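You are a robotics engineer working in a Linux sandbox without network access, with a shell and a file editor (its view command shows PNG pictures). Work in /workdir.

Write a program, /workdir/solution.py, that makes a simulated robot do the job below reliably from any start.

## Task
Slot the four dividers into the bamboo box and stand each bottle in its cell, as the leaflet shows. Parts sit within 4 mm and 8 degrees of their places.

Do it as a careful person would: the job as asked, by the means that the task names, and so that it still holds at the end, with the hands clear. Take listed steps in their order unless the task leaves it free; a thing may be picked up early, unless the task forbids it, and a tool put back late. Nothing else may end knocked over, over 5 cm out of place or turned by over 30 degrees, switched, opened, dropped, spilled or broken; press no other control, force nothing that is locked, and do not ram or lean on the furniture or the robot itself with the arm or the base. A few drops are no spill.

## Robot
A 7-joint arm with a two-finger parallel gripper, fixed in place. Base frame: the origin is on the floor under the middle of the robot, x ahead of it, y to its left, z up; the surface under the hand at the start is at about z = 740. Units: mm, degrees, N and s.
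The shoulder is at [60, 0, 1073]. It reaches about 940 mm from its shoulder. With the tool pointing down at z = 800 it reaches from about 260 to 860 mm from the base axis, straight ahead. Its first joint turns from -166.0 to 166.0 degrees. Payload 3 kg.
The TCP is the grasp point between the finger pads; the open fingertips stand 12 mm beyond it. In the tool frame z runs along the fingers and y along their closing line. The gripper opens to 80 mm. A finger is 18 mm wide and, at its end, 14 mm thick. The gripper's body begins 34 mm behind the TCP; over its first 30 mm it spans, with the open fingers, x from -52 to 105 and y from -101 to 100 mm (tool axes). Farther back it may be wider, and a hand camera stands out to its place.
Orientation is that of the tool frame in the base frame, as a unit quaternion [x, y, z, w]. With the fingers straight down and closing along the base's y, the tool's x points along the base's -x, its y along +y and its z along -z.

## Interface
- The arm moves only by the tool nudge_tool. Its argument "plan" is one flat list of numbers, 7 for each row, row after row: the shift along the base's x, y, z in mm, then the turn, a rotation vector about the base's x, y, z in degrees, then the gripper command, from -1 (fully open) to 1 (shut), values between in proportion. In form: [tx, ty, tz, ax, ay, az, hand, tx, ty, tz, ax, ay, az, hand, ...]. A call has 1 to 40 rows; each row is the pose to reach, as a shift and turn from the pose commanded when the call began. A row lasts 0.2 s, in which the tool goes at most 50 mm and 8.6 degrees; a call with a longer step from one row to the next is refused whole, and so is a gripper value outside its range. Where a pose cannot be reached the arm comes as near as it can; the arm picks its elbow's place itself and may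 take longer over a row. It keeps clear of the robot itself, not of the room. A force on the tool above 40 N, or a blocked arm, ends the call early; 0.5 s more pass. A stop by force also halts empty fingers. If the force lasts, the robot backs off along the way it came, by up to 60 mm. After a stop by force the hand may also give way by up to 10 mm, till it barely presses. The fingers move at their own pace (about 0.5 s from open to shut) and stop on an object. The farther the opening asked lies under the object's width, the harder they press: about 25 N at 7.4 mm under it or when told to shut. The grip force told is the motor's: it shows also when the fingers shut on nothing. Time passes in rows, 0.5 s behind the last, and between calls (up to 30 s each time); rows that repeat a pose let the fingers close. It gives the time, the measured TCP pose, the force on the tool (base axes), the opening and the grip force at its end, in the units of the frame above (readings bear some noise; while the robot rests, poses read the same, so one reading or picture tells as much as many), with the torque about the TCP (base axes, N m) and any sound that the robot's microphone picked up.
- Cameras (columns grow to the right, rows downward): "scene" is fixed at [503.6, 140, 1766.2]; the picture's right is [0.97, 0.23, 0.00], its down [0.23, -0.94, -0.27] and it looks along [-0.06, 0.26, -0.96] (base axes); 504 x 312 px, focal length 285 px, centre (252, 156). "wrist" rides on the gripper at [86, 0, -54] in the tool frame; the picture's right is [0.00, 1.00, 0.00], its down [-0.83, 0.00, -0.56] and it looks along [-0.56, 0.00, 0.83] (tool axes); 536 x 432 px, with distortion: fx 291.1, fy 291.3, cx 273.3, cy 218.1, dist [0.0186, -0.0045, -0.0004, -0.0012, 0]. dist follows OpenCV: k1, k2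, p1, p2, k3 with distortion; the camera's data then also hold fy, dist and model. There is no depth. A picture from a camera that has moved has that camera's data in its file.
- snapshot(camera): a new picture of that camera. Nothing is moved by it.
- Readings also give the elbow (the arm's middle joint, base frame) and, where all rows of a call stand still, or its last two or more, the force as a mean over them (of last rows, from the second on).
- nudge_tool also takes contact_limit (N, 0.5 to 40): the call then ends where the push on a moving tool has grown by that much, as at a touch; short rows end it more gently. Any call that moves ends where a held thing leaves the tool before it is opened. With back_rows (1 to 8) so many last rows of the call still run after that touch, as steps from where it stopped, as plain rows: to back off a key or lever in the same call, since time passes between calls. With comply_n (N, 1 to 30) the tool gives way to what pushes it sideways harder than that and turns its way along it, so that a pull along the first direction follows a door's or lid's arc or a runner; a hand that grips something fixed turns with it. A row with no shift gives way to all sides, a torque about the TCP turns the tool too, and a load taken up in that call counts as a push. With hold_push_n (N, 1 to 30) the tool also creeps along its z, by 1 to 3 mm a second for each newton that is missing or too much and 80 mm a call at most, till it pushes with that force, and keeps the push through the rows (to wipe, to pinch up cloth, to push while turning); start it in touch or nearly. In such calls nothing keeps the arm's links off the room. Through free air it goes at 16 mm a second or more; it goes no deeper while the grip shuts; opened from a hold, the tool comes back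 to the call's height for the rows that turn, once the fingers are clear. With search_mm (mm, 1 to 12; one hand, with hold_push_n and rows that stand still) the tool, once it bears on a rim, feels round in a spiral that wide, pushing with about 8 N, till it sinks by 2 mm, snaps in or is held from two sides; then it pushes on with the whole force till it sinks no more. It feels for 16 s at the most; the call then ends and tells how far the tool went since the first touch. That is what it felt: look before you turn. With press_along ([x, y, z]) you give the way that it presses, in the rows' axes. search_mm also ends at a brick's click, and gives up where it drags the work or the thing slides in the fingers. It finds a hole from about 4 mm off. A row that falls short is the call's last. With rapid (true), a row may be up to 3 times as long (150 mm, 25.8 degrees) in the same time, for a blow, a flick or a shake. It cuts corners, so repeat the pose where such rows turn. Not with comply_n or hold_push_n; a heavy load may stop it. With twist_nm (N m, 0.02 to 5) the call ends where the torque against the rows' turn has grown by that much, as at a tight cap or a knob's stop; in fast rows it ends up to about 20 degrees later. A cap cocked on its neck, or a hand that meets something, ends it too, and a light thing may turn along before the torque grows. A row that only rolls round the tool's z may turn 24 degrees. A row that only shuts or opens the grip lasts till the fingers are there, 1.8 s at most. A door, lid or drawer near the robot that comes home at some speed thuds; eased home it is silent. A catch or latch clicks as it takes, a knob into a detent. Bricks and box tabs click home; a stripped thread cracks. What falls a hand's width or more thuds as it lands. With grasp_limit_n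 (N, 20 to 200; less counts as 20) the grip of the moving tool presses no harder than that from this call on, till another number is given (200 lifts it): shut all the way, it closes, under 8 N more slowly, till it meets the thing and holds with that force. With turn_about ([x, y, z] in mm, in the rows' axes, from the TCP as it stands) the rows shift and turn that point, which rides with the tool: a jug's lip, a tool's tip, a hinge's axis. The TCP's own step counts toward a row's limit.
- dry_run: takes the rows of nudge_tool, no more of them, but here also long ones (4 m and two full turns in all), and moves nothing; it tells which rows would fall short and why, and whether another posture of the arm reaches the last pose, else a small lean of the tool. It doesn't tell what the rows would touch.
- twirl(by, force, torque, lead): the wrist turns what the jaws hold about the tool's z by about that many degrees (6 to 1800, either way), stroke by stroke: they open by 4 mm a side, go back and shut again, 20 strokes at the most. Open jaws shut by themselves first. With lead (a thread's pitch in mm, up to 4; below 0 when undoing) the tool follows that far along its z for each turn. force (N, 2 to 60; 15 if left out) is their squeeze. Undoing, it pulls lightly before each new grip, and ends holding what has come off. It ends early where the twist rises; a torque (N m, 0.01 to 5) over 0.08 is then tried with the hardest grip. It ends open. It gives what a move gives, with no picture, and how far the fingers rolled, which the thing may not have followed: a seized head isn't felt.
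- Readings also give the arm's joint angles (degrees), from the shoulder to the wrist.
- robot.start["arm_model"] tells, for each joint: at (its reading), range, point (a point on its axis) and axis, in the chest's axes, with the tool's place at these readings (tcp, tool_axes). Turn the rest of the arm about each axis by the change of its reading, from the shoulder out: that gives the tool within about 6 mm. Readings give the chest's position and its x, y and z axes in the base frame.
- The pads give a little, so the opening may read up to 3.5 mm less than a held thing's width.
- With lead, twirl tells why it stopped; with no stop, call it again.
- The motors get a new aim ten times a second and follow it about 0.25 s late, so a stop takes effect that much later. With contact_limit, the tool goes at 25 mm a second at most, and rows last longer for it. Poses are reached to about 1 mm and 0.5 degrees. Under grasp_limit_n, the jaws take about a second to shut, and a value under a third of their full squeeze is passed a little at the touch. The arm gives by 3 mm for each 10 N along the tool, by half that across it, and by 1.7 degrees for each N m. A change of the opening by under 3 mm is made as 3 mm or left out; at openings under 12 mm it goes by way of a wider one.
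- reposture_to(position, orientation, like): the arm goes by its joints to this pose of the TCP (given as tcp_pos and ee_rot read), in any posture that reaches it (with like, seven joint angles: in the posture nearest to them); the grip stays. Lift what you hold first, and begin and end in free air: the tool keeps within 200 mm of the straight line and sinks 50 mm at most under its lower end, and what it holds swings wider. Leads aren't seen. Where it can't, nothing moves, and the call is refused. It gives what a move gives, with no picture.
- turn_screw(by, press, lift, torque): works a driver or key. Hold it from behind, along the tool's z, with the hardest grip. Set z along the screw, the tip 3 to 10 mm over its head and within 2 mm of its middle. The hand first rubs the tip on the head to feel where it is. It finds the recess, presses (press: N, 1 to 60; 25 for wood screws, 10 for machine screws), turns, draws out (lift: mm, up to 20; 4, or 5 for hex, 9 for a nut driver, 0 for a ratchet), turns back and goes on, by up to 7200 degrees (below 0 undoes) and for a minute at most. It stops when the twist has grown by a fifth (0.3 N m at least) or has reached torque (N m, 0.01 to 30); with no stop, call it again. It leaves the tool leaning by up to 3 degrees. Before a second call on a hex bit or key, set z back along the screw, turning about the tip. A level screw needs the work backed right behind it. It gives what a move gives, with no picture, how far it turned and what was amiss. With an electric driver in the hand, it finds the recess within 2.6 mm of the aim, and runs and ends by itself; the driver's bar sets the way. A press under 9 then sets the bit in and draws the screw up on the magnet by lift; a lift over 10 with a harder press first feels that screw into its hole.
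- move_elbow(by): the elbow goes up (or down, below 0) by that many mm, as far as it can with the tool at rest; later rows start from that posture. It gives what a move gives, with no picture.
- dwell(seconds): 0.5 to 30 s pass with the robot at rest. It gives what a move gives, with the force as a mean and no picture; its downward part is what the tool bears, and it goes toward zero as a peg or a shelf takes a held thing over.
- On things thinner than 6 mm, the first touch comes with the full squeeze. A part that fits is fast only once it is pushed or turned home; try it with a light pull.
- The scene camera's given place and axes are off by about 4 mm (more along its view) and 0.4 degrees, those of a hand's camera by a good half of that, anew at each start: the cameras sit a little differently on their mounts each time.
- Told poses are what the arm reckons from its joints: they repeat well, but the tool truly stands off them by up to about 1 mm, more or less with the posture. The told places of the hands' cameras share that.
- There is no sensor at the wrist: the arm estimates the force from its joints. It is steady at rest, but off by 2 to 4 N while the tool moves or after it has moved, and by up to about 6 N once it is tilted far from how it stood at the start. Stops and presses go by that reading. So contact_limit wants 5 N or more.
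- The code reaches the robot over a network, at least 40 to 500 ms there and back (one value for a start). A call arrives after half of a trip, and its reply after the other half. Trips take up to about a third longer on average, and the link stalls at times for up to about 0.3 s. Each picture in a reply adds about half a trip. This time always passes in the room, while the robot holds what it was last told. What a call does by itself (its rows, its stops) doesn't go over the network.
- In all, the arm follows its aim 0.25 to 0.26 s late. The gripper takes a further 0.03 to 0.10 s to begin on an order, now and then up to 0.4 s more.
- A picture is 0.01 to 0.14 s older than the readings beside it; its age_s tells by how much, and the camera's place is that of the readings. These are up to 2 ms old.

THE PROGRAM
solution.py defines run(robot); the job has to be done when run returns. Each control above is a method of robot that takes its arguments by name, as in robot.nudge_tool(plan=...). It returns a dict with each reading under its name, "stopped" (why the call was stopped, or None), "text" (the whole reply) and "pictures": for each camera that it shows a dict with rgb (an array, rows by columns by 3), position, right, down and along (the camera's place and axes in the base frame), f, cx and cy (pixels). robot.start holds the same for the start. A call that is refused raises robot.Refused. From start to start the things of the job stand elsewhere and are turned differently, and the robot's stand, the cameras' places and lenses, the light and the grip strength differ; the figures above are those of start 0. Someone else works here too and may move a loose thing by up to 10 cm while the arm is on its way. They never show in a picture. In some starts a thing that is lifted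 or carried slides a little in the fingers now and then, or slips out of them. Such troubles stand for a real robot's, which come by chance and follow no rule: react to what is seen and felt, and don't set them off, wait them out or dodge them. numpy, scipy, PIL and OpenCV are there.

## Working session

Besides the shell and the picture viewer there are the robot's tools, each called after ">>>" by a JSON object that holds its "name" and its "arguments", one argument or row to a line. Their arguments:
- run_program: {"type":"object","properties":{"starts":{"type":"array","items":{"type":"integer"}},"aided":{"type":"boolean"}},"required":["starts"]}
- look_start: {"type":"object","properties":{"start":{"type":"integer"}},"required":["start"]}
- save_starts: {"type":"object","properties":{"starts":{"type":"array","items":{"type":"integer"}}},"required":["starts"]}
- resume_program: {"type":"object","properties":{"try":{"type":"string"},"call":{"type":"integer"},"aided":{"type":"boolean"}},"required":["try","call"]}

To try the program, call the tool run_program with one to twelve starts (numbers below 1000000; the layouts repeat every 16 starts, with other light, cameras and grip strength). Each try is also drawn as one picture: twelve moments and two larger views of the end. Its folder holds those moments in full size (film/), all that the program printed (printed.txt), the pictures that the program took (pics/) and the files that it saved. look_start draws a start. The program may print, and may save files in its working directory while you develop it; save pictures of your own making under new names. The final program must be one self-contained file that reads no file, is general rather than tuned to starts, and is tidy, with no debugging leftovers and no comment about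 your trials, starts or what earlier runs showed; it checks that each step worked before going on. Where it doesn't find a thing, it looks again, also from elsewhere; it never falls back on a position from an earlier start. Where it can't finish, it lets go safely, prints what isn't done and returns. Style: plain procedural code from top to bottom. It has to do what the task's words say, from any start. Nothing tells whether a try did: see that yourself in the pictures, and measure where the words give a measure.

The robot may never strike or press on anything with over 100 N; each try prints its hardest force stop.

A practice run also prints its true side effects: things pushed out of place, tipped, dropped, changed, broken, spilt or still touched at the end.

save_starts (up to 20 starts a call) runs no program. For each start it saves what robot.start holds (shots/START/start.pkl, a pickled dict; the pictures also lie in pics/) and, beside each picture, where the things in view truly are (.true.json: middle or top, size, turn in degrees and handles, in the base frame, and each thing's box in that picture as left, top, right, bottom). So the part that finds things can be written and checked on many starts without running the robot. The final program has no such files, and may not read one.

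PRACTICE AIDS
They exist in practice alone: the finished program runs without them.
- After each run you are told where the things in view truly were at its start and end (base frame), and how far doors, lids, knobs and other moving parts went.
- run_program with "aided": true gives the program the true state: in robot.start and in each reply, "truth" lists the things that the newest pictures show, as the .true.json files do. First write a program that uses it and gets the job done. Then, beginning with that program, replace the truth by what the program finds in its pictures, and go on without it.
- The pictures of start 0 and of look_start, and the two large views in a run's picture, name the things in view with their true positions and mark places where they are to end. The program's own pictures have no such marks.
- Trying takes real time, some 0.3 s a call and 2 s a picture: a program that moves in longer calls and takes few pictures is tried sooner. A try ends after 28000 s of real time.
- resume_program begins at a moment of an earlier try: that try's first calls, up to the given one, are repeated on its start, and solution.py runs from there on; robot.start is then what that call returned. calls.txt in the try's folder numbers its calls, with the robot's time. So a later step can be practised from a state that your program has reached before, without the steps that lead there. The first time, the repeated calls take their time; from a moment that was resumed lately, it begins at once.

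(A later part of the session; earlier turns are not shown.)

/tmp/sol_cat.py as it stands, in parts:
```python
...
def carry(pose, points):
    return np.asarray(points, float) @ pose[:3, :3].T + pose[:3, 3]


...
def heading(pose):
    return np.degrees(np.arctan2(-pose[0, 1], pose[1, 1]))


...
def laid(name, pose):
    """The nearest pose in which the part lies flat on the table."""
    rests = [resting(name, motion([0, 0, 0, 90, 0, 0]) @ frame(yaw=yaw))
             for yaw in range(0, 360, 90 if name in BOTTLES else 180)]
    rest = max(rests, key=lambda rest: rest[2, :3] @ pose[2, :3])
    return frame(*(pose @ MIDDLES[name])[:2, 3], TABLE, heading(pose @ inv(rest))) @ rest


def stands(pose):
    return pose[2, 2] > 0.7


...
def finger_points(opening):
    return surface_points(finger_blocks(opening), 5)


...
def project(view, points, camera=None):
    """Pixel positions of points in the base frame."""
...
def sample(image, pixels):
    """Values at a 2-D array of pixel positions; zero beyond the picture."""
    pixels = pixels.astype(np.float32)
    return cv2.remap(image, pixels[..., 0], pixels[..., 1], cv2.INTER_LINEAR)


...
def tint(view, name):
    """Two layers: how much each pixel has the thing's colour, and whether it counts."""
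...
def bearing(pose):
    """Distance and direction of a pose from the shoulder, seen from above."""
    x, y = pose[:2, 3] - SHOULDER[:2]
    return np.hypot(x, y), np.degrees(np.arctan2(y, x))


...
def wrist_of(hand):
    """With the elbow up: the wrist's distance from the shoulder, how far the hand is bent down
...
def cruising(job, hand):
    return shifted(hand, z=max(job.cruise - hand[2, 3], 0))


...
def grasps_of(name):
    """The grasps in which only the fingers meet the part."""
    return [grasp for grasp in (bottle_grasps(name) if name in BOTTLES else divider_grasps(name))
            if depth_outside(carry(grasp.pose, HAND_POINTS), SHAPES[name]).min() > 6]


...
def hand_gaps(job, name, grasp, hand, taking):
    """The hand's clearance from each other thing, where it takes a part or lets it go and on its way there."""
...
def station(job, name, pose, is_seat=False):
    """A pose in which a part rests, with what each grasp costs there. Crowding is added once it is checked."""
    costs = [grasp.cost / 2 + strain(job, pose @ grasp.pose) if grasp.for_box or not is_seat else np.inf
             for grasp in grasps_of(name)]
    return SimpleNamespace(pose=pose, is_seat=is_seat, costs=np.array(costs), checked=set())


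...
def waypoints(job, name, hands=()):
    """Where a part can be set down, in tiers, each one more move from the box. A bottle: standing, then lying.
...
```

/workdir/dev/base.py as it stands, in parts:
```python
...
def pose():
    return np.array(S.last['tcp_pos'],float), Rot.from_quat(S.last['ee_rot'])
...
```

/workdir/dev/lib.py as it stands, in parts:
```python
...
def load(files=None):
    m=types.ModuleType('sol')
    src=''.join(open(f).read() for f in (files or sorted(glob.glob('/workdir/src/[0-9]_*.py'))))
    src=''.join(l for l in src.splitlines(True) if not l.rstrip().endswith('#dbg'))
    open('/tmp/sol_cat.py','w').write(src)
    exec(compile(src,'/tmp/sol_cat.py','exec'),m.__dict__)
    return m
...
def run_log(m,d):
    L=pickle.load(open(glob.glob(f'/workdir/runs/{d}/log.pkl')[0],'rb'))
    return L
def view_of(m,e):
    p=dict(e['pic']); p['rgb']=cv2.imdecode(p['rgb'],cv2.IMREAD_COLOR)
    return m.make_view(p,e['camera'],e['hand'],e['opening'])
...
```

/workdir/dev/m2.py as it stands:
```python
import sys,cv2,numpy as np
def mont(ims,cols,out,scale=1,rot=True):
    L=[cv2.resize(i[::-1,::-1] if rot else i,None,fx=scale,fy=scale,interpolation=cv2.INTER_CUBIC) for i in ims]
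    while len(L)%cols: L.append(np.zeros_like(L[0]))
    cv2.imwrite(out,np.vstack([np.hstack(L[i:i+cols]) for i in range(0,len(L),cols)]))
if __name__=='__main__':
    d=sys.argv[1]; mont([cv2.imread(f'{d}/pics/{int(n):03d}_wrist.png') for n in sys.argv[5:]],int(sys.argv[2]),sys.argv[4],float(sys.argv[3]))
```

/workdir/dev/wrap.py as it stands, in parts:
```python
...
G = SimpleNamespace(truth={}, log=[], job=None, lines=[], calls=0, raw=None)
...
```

View /workdir/dev/a.png

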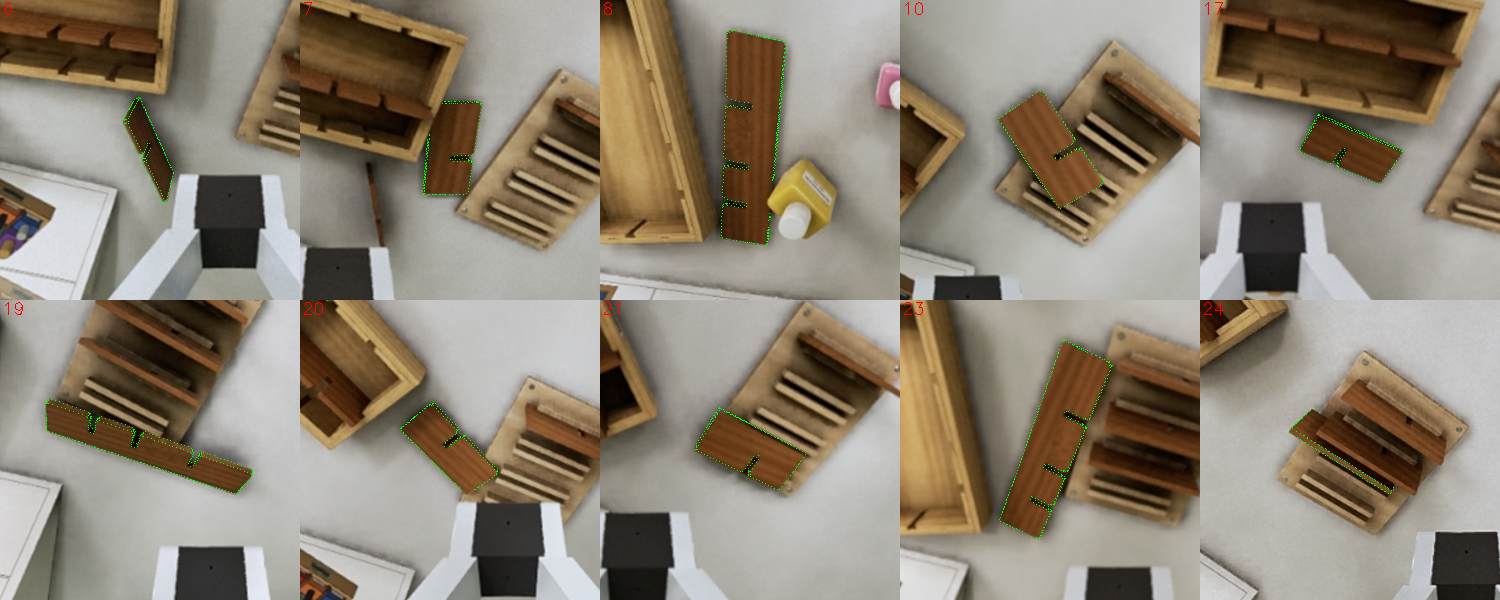

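```bash
cd /workdir/dev; export OMP_NUM_THREADS=1; cat > t34.py <<'EOF'
from lib import *
import collections
m=load(); R=pickle.load(open('djobs.pkl','rb'))
def kind(g): return 'box' if g.for_box else 'edge' if g.width>10 else 'corner'
def feas(job,name,pose,seat=False):
    st=m.station(job,name,pose,seat); ok=[]; why=collections.Counter()
    for k,g in enumerate(m.grasps_of(name)):
        if st.costs[k]==np.inf: continue
        room=m.hand_gaps(job,name,g,pose@g.pose,not seat); w=min(room,key=room.get)
        if room[w]>2: ok.append(k)
        else: why[kind(g),w]+=1
    return set(ok),why
if __name__=='__main__':
  for i in [int(a) for a in sys.argv[1:]] or R:
    name,d=R[i]; job=m.SimpleNamespace(**d); G=m.grasps_of(name)
    job.cruise=m.CRUISE+(100 if name=='long divider' and not m.stands(job.poses[name]) else 0)
    s,why=feas(job,name,job.poses[name])
    print(i,name,len(G),'dist',round(m.bearing(job.poses[name])[0]),'start ok',collections.Counter(kind(G[k]) for k in s),dict(why))
    T=m.waypoints(job,name); print('  tiers',[len(t) for t in T])
    F=[[feas(job,name,p)[0] for p in t[:8]] for t in T[:2]]
    print('  slots',[collections.Counter(kind(G[k]) for k in f).most_common() for f in F[0]])
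    print('  onend',[collections.Counter(kind(G[k]) for k in f).most_common() for f in F[1]])
    print('  start&onend',[len(s&f) for f in F[1]],'onend&slot',[[len(f&g) for g in F[0]] for f in F[1]])
EOF
timeout 570 python3 t34.py 6 7 8 17 21 24
```

```text
6 short divider 1 554 dist 817 start ok Counter({'corner': 6}) {('corner', 'long divider'): 2, ('corner', 'box'): 1, ('corner', 'table'): 1}
  tiers [4, 8, 16]
  slots [[('corner', 8), ('box', 5)], [('corner', 8), ('box', 4)], [('box', 11), ('corner', 4)], [('box', 10), ('corner', 4)]]
  onend [[('edge', 15), ('corner', 7)], [('edge', 18), ('corner', 8)], [('edge', 15), ('corner', 8)], [('edge', 18), ('corner', 7)], [('edge', 18), ('corner', 11)], [('edge', 22), ('corner', 12)], [('edge', 18), ('corner', 12)], [('edge', 22), ('corner', 11)]]
  start&onend [0, 0, 1, 0, 0, 0, 1, 0] onend&slot [[0, 4, 0, 0], [0, 0, 0, 0], [0, 0, 0, 0], [4, 0, 0, 0], [0, 4, 0, 0], [0, 0, 0, 0], [0, 0, 0, 0], [4, 0, 0, 0]]
7 short divider 2 554 dist 750 start ok Counter() {('edge', 'box'): 65, ('edge', 'table'): 18, ('edge', 'rack'): 23}
  tiers [4, 8, 14]
  slots [[('corner', 8), ('box', 5)], [('corner', 8), ('box', 4)], [('box', 25), ('corner', 14)], [('box', 21), ('corner', 14)]]
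  onend [[('edge', 22), ('corner', 7)], [('edge', 22), ('corner', 8)], [('edge', 22), ('corner', 8)], [('edge', 22), ('corner', 7)], [('corner', 24), ('edge', 23), ('box', 1)], [('edge', 26), ('corner', 26)], [('corner', 26), ('edge', 23)], [('edge', 26), ('corner', 24), ('box', 2)]]
  start&onend [0, 0, 0, 0, 0, 0, 0, 0] onend&slot [[0, 4, 0, 4], [0, 0, 0, 0], [0, 0, 0, 0], [4, 0, 4, 0], [0, 5, 0, 5], [0, 0, 0, 0], [0, 0, 0, 0], [6, 0, 6, 0]]
8 long divider 473 dist 633 start ok Counter({'edge': 2}) {('edge', 'sunscreen'): 22, ('edge', 'box'): 50, ('edge', 'leaflet'): 6, ('edge', 'pink polish'): 10, ('edge', 'table'): 4}
  tiers [2, 4, 0]
  slots [[('box', 16), ('corner', 6)], [('box', 15), ('corner', 6)]]
  onend [[('corner', 22), ('edge', 16), ('box', 2)], [('corner', 20), ('edge', 16)], [('corner', 20), ('edge', 16)], [('corner', 22), ('edge', 16), ('box', 4)]]
  start&onend [0, 0, 0, 0] onend&slot [[0, 0], [0, 0], [0, 0], [0, 0]]
17 short divider 1 554 dist 673 start ok Counter({'edge': 24}) {('edge', 'table'): 65, ('edge', 'perfume'): 19, ('edge', 'box'): 56, ('edge', 'short divider 2'): 1, ('edge', 'rack'): 7, ('edge', 'cleanser'): 3}
  tiers [4, 8, 32]
  slots [[('box', 33), ('corner', 20)], [('box', 32), ('corner', 20)], [('box', 39), ('corner', 25)], [('box', 39), ('corner', 25)]]
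  onend [[('corner', 29), ('edge', 7), ('box', 4)], [('corner', 31), ('edge', 8)], [('corner', 31), ('edge', 7)], [('corner', 29), ('edge', 8), ('box', 4)], [('corner', 35), ('edge', 10), ('box', 3)], [('corner', 36), ('edge', 11)], [('corner', 36), ('edge', 10)], [('corner', 35), ('edge', 11), ('box', 5)]]
  start&onend [0, 0, 0, 0, 0, 0, 0, 0] onend&slot [[0, 10, 2, 11], [0, 0, 0, 0], [0, 0, 0, 0], [10, 0, 11, 2], [0, 9, 2, 10], [0, 0, 0, 0], [0, 0, 0, 0], [11, 0, 12, 2]]
21 short divider 2 554 dist 763 start ok Counter({'edge': 15}) {('edge', 'rack'): 78, ('edge', 'box'): 23, ('edge', 'table'): 16, ('edge', 'short divider 3'): 6}
  tiers [6, 12, 36]
  slots [[('box', 24), ('corner', 14)], [('box', 21), ('corner', 14)], [('box', 35), ('corner', 20)], [('box', 33), ('corner', 20)], [('box', 40), ('corner', 24)], [('box', 39), ('corner', 24)]]
  onend [[('corner', 23), ('edge', 14), ('box', 3)], [('corner', 25), ('edge', 15)], [('corner', 25), ('edge', 14)], [('corner', 23), ('edge', 15), ('box', 4)], [('corner', 31), ('edge', 10), ('box', 2)], [('corner', 33), ('edge', 11)], [('corner', 33), ('edge', 10)], [('corner', 31), ('edge', 11), ('box', 2)]]
  start&onend [0, 0, 0, 0, 0, 0, 0, 0] onend&slot [[0, 5, 0, 7, 0, 8], [0, 0, 0, 0, 0, 0], [0, 0, 0, 0, 0, 0], [5, 0, 8, 0, 9, 0], [0, 5, 0, 7, 1, 8], [0, 0, 0, 0, 0, 0], [0, 0, 0, 0, 0, 0], [4, 0, 7, 0, 8, 1]]
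24 short divider 1 554 dist 752 start ok Counter() {('box', 'short divider 2'): 27, ('box', 'box'): 1, ('corner', 'short divider 2'): 15, ('corner', 'box'): 3, ('corner', 'table'): 1}
  tiers [4, 8, 0]
  slots [[('box', 8), ('corner', 5)], [('box', 7), ('corner', 5)], [('box', 16), ('corner', 12)], [('box', 15), ('corner', 12)]]
  onend [[('edge', 15), ('corner', 9), ('box', 1)], [('edge', 18), ('corner', 10)], [('edge', 15), ('corner', 10)], [('edge', 18), ('corner', 9), ('box', 1)], [('corner', 18), ('edge', 18), ('box', 2)], [('edge', 22), ('corner', 20)], [('corner', 20), ('edge', 18)], [('edge', 22), ('corner', 18), ('box', 3)]]
  start&onend [0, 0, 0, 0, 0, 0, 0, 0] onend&slot [[0, 0, 0, 6], [0, 0, 0, 0], [0, 0, 0, 0], [0, 0, 6, 0], [0, 3, 0, 8], [0, 0, 0, 0], [0, 0, 0, 0], [4, 0, 9, 0]]
```

```bash
cd /workdir/dev; export OMP_NUM_THREADS=1; cat > t35.py <<'EOF'
from t34 import *
def desc(g):
    P=g.pose; return (round(P[0,3]),round(P[1,3]),'z',P[:3,2].round(2).tolist(),'x',P[:3,0].round(1).tolist())
for i in [int(a) for a in sys.argv[1:]]:
    name,d=R[i]; job=m.SimpleNamespace(**d); G=m.grasps_of(name)
    job.cruise=m.CRUISE+(100 if name=='long divider' and not m.stands(job.poses[name]) else 0)
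    T=m.waypoints(job,name)
    flat=m.laid(name,job.poses[name]); print(i,'flat up',flat[2,:3].round(), 'rack bearing',m.bearing(job.poses['rack']),m.heading(job.poses['rack']))
    tab={k for k,g in enumerate(G) if kind(g)=='edge' and min(m.carry(flat@g.pose,m.HAND_POINTS)[:,2].min(),m.carry(flat@g.pose,m.finger_points(g.gap))[:,2].min()+g.dip)-m.TABLE>2}
    print(' table ok:',sorted({(round(float(np.degrees(np.arcsin(G[k].pose[0,2])))),int(np.sign(G[k].pose[0,0]))) for k in tab}))
    for p in T[1][:4]:
        print(' on end', p[2,:3].round())
        for k in sorted(tab):
            g=G[k]; h=p@g.pose
            if h[2,2]<-0.35 and h[2,3]>m.TABLE+80:
                room=m.hand_gaps(job,name,g,h,True); w=min(room,key=room.get)
                print('     ',desc(g),'wrist',np.round(m.wrist_of(h)),np.round(m.wrist_of(m.cruising(job,h))),w,round(room[w],1))
EOF
timeout 570 python3 t35.py 17 | head -50
```

```text
17 flat up [ 0. -1.  0.] rack bearing (np.float64(686.0490832369771), np.float64(74.04160283356157)) -45.61244678708402
 table ok: [(-39, -1), (-32, -1), (-24, -1), (-24, 1), (-12, -1), (-12, 1), (0, -1), (0, 1), (12, -1), (12, 1), (24, -1), (24, 1), (32, 1), (39, 1)]
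 on end [-1.  0. -0.]
      (-42, -11, 'z', [0.41, 0.91, -0.0], 'x', [-0.9, 0.4, -0.0]) wrist [587. -20. 107.] [577. -12. 107.] short divider 2 16.9
      (-42, -11, 'z', [0.41, 0.91, -0.0], 'x', [0.9, -0.4, -0.0]) wrist [587. -20. 190.] [577. -12. 176.] short divider 2 -1.0
      (-43, -11, 'z', [0.53, 0.85, -0.0], 'x', [0.8, -0.5, 0.0]) wrist [601. -10. 176.] [590.  -2. 158.] short divider 3 -1.5
      (-45, -11, 'z', [0.63, 0.78, -0.0], 'x', [0.8, -0.6, 0.0]) wrist [613.  -1. 158.] [597.   5. 139.] short divider 3 -1.0
      (-27, -11, 'z', [0.41, 0.91, -0.0], 'x', [-0.9, 0.4, -0.0]) wrist [590. -21. 107.] [577. -12. 107.] short divider 2 3.7
      (-27, -11, 'z', [0.41, 0.91, -0.0], 'x', [0.9, -0.4, -0.0]) wrist [590. -21. 192.] [577. -12. 176.] rack -3.4
      (-28, -11, 'z', [0.53, 0.85, -0.0], 'x', [0.8, -0.5, 0.0]) wrist [604. -11. 178.] [590.  -2. 158.] short divider 3 -1.5
      (-30, -11, 'z', [0.63, 0.78, -0.0], 'x', [0.8, -0.6, 0.0]) wrist [616.  -2. 160.] [597.   5. 139.] short divider 3 -2.2
 on end [1. 0. 0.]
      (42, -11, 'z', [-0.41, 0.91, -0.0], 'x', [-0.9, -0.4, 0.0]) wrist [587. -20. 190.] [577. -12. 176.] short divider 2 -1.0
      (43, -11, 'z', [-0.53, 0.85, -0.0], 'x', [-0.8, -0.5, 0.0]) wrist [601. -10. 176.] [590.  -2. 158.] short divider 3 -1.5
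      (45, -11, 'z', [-0.63, 0.78, -0.0], 'x', [-0.8, -0.6, 0.0]) wrist [613.  -1. 158.] [597.   5. 139.] short divider 3 -1.0
      (42, -11, 'z', [-0.41, 0.91, -0.0], 'x', [0.9, 0.4, -0.0]) wrist [587. -20. 107.] [577. -12. 107.] short divider 2 16.9
      (27, -11, 'z', [-0.41, 0.91, -0.0], 'x', [-0.9, -0.4, 0.0]) wrist [590. -21. 192.] [577. -12. 176.] rack -3.4
      (28, -11, 'z', [-0.53, 0.85, -0.0], 'x', [-0.8, -0.5, 0.0]) wrist [604. -11. 178.] [590.  -2. 158.] short divider 3 -1.5
      (30, -11, 'z', [-0.63, 0.78, -0.0], 'x', [-0.8, -0.6, 0.0]) wrist [616.  -2. 160.] [597.   5. 139.] short divider 3 -2.2
      (27, -11, 'z', [-0.41, 0.91, -0.0], 'x', [0.9, 0.4, -0.0]) wrist [590. -21. 107.] [577. -12. 107.] short divider 2 3.7
 on end [-1. -0.  0.]
      (-42, -11, 'z', [0.41, 0.91, -0.0], 'x', [-0.9, 0.4, -0.0]) wrist [881.  40.  72.] [877.  33.  77.] table 66.2
      (-42, -11, 'z', [0.41, 0.91, -0.0], 'x', [0.9, -0.4, -0.0]) wrist [881.  40. 108.] [877.  33. 108.] table 18.4
      (-43, -11, 'z', [0.53, 0.85, -0.0], 'x', [0.8, -0.5, 0.0]) wrist [858.  46. 109.] [857.  40. 108.] table 31.8
      (-45, -11, 'z', [0.63, 0.78, -0.0], 'x', [0.8, -0.6, 0.0]) wrist [836.  52. 110.] [838.  46. 108.] table 44.6
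      (-27, -11, 'z', [0.41, 0.91, -0.0], 'x', [-0.9, 0.4, -0.0]) wrist [882.  41.  72.] [877.  33.  77.] table 51.2
      (-27, -11, 'z', [0.41, 0.91, -0.0], 'x', [0.9, -0.4, -0.0]) wrist [882.  41. 108.] [877.  33. 108.] table 3.4
      (-28, -11, 'z', [0.53, 0.85, -0.0], 'x', [0.8, -0.5, 0.0]) wrist [859.  47. 110.] [857.  40. 108.] table 16.8
      (-30, -11, 'z', [0.63, 0.78, -0.0], 'x', [0.8, -0.6, 0.0]) wrist [837.  53. 111.] [838.  46. 108.] table 29.6
 on end [ 1. -0. -0.]
      (42, -11, 'z', [-0.41, 0.91, -0.0], 'x', [-0.9, -0.4, 0.0]) wrist [881.  40. 108.] [877.  33. 108.] table 18.4
      (43, -11, 'z', [-0.53, 0.85, -0.0], 'x', [-0.8, -0.5, 0.0]) wrist [858.  46. 109.] [857.  40. 108.] table 31.8
      (45, -11, 'z', [-0.63, 0.78, -0.0], 'x', [-0.8, -0.6, 0.0]) wrist [836.  52. 110.] [838.  46. 108.] table 44.6
      (42, -11, 'z', [-0.41, 0.91, -0.0], 'x', [0.9, 0.4, -0.0]) wrist [881.  40.  72.] [877.  33.  77.] table 66.2
      (27, -11, 'z', [-0.41, 0.91, -0.0], 'x', [-0.9, -0.4, 0.0]) wrist [882.  41. 108.] [877.  33. 108.] table 3.4
      (28, -11, 'z', [-0.53, 0.85, -0.0], 'x', [-0.8, -0.5, 0.0]) wrist [859.  47. 110.] [857.  40. 108.] table 16.8
      (30, -11, 'z', [-0.63, 0.78, -0.0], 'x', [-0.8, -0.6, 0.0]) wrist [837.  53. 111.] [838.  46. 108.] table 29.6
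      (27, -11, 'z', [-0.41, 0.91, -0.0], 'x', [0.9, 0.4, -0.0]) wrist [882.  41.  72.] [877.  33.  77.] table 51.2
```

```bash
cd /workdir/dev; export OMP_NUM_THREADS=1; ls ../shots | head -30 | tr '\n' ' '; python3 - <<'EOF'
from lib import *
s=pickle.load(open(sorted(glob.glob('../shots/*/start.pkl'))[0],'rb'))
for j in s['arm_model']['joints'] if isinstance(s['arm_model'],dict) and 'joints' in s['arm_model'] else [s['arm_model']]: print(j)
ims=[]
for n in (0,1,2,3,4,5,6,7,8):
    f=f'../shots/{n}/start.pkl'
    try: ims.append(pickle.load(open(f,'rb'))['pictures']['scene']['rgb'][...,::-1].copy())
    except Exception as e: print(n,e)
mont(ims,3,'a.png',1,False)
EOF
```

```text
0 1 10 11 12 13 14 15 2 3 4 5 6 7 8 9 {'at': [42.14, -6.23, 0.38, 126.67, 0.08, 59.62, 42.5], 'range': [[-164.0, 164.0], [-99.0, 99.0], [-164.0, 164.0], [6.0, 174.0], [-164.0, 164.0], [-33.0, 179.0], [-209.0, 119.0]], 'point': [[60.0, 0.0, 0.0], [60.0, 0.0, 0.0], [34.6, -23.0, 314.1], [95.0, 32.4, 323.1], [369.9, 284.3, 199.7], [369.9, 284.3, 199.7], [434.7, 343.7, 92.6]], 'axis': [[0.0, 0.0, 1.0], [-0.671, 0.7415, 0.0], [-0.0805, -0.0728, 0.9941], [-0.6759, 0.737, -0.0007], [0.6357, 0.5824, -0.5067], [-0.6754, 0.7375, 0.0004], [-0.0011, -0.0004, -1.0]], 'slides': [False, False, False, False, False, False, False], 'tcp': [434.5, 343.7, -7.4], 'tool_axes': [[-1.0, 0.0004, 0.0011], [0.0004, 1.0, -0.0004], [-0.0011, -0.0004, -1.0]]}
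```

View /workdir/dev/a.png

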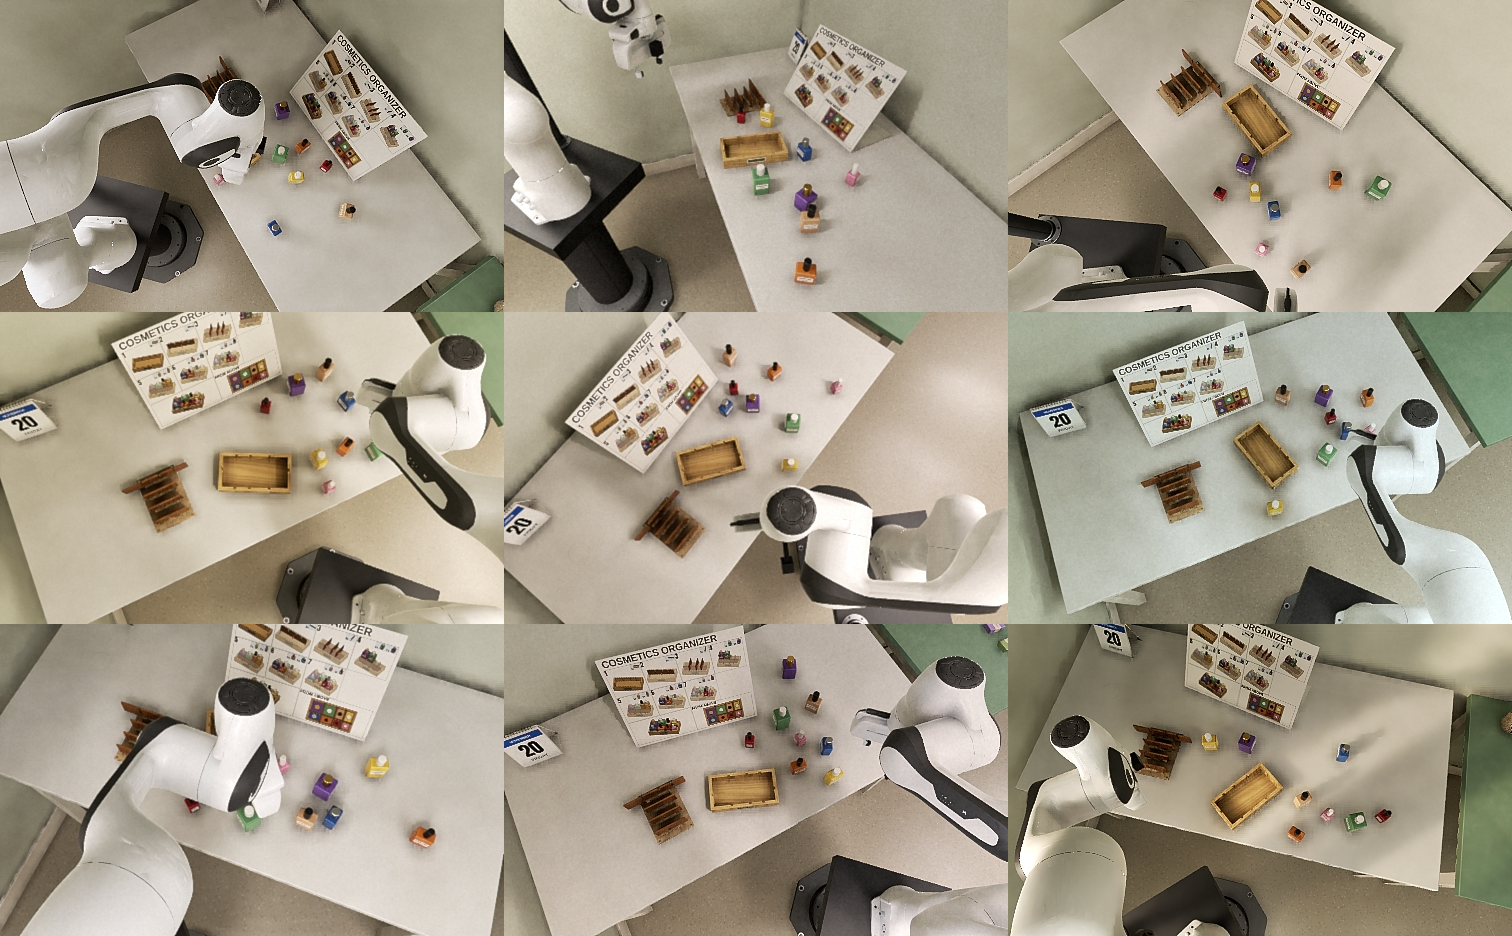

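```bash
cd /workdir/dev; export OMP_NUM_THREADS=1; ls ../runs | grep -E "^(017|018|019|021|022)" | tr '\n' ' '; cat > t36.py <<'EOF'
from lib import *
m=load()
ims=[]
for d in sorted(glob.glob('../runs/01[6-9]_*/log.pkl'))[-18:]:
    r=d.split('/')[2]; L=run_log(m,r); V=[view_of(m,L[k]) for k in range(6)]
    line=np.arange(-800,801,10.)
    P=np.stack(np.meshgrid(line+60,line,[m.TABLE]),-1)[:,:,0]
    seen=np.zeros(P.shape[:2]); bare=seen.copy(); rgb=np.zeros(P.shape)
    for v in V:
        px=m.project(v,P); c=m.sample(m.tint(v,'box'),px)[...,1]>0.99; hsv=m.sample(v['hsv'],px)
        seen+=c; bare+=c&(hsv[...,1]<0.1)&(hsv[...,2]>0.6); rgb+=c[...,None]*m.sample(v['rgb'],px)
    im=np.clip(rgb/np.maximum(seen,1)[...,None]*200,0,255).astype(np.uint8)[...,::-1].copy()
    im2=np.dstack([(bare>0.6*seen)*200,(bare>0)*200,(seen>0)*100]).astype(np.uint8)
    hull=cv2.convexHull(np.array([(p[:2,3]-(60,0)+800)/10 for p in L[6]['poses'].values()]).astype(np.int32))
    for i in (im,im2): cv2.polylines(i,[hull],True,(0,0,255),1); cv2.circle(i,(80,80),38,(255,0,0)); cv2.circle(i,(80,80),70,(255,0,0))
    ims+=[cv2.resize(i[::-1][:130,40:],None,fx=2,fy=2) for i in (im,im2)]
mont(ims,6,'a.png',1,False)
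EOF
timeout 570 python3 t36.py
```

```text
017_start18 017_start19 017_start26 017_start27 017_start28 017_start30 018_start27 019_start16 019_start17 019_start18 019_start19 019_start20 019_start21 019_start22 019_start23 021_start34 021_start37 021_start39 021_start42 021_start43 022_start0 022_start1 022_start11 022_start12 022_start14 022_start15 022_start2 022_start3 022_start5 022_start7 022_start8 022_start9 Traceback (most recent call last):
  File "/workdir/dev/t36.py", line 14, in <module>
    hull=cv2.convexHull(np.array([(p[:2,3]-(60,0)+800)/10 for p in L[6]['poses'].values()]).astype(np.int32))
cv2.error: OpenCV(4.12.0) /io/opencv/modules/imgproc/src/convhull.cpp:143: error: (-215:Assertion failed) total >= 0 && (depth == CV_32F || depth == CV_32S) in function 'convexHull'
```

View /workdir/dev/a.png

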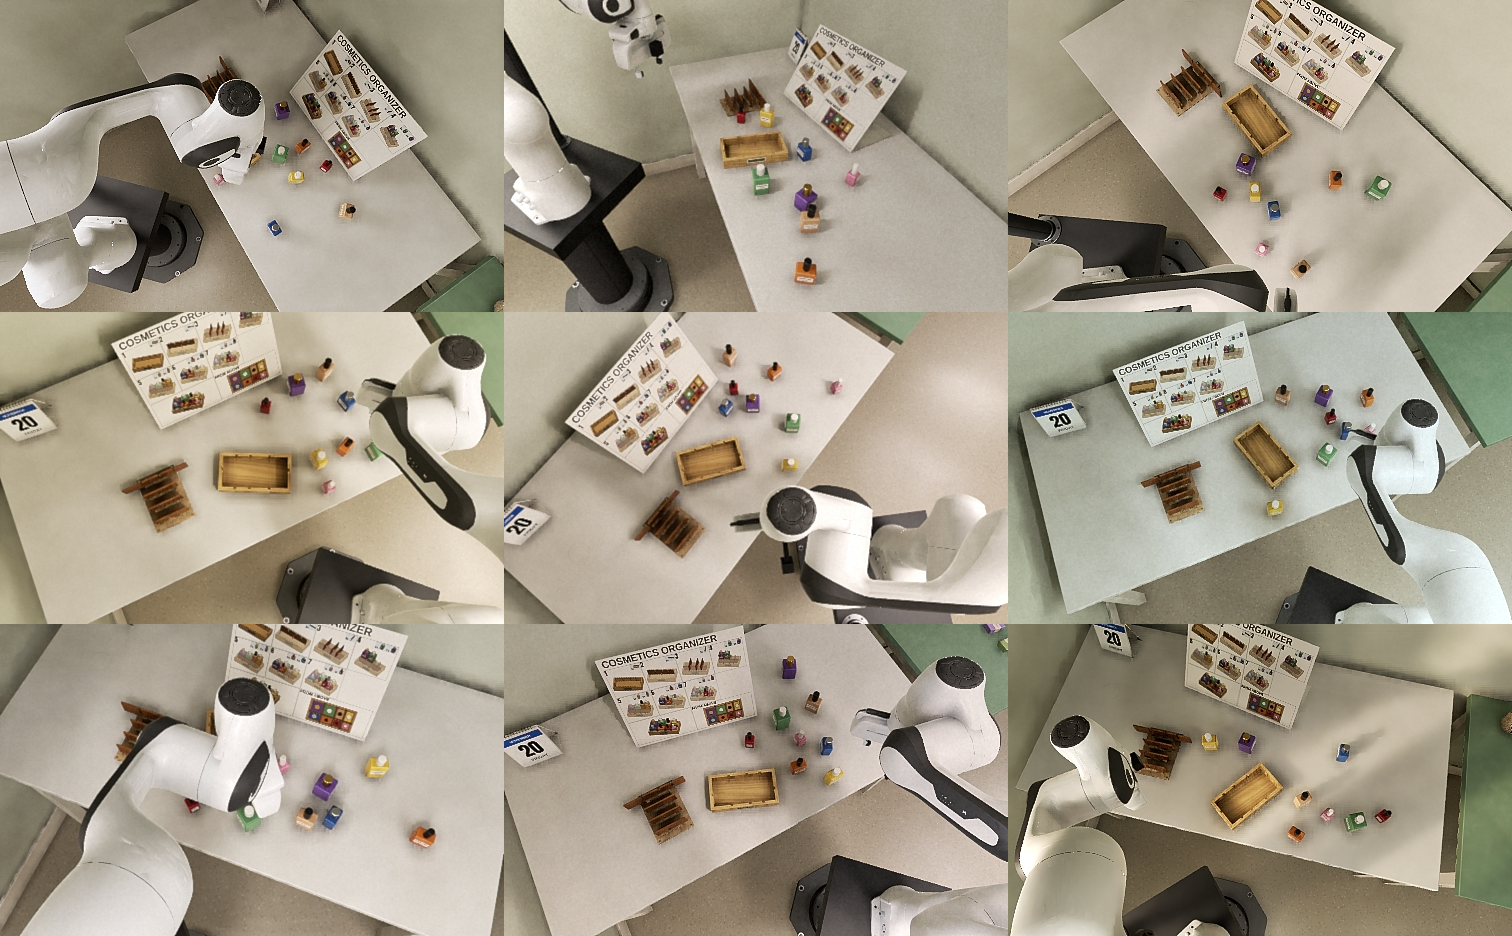

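```bash
cd /workdir/dev; export OMP_NUM_THREADS=1; sed -i "s#sorted(glob.glob('../runs/01\[6-9\]_\*/log.pkl'))\[-18:\]#sorted(glob.glob('../runs/022_*/log.pkl'))+sorted(glob.glob('../runs/019_*/log.pkl'))[:6]#" t36.py; sed -i "s#L\[6\]\['poses'\]#L[min(7,len(L)-1)]['poses']#" t36.py; timeout 570 python3 t36.py && echo done
```

```text
done
```

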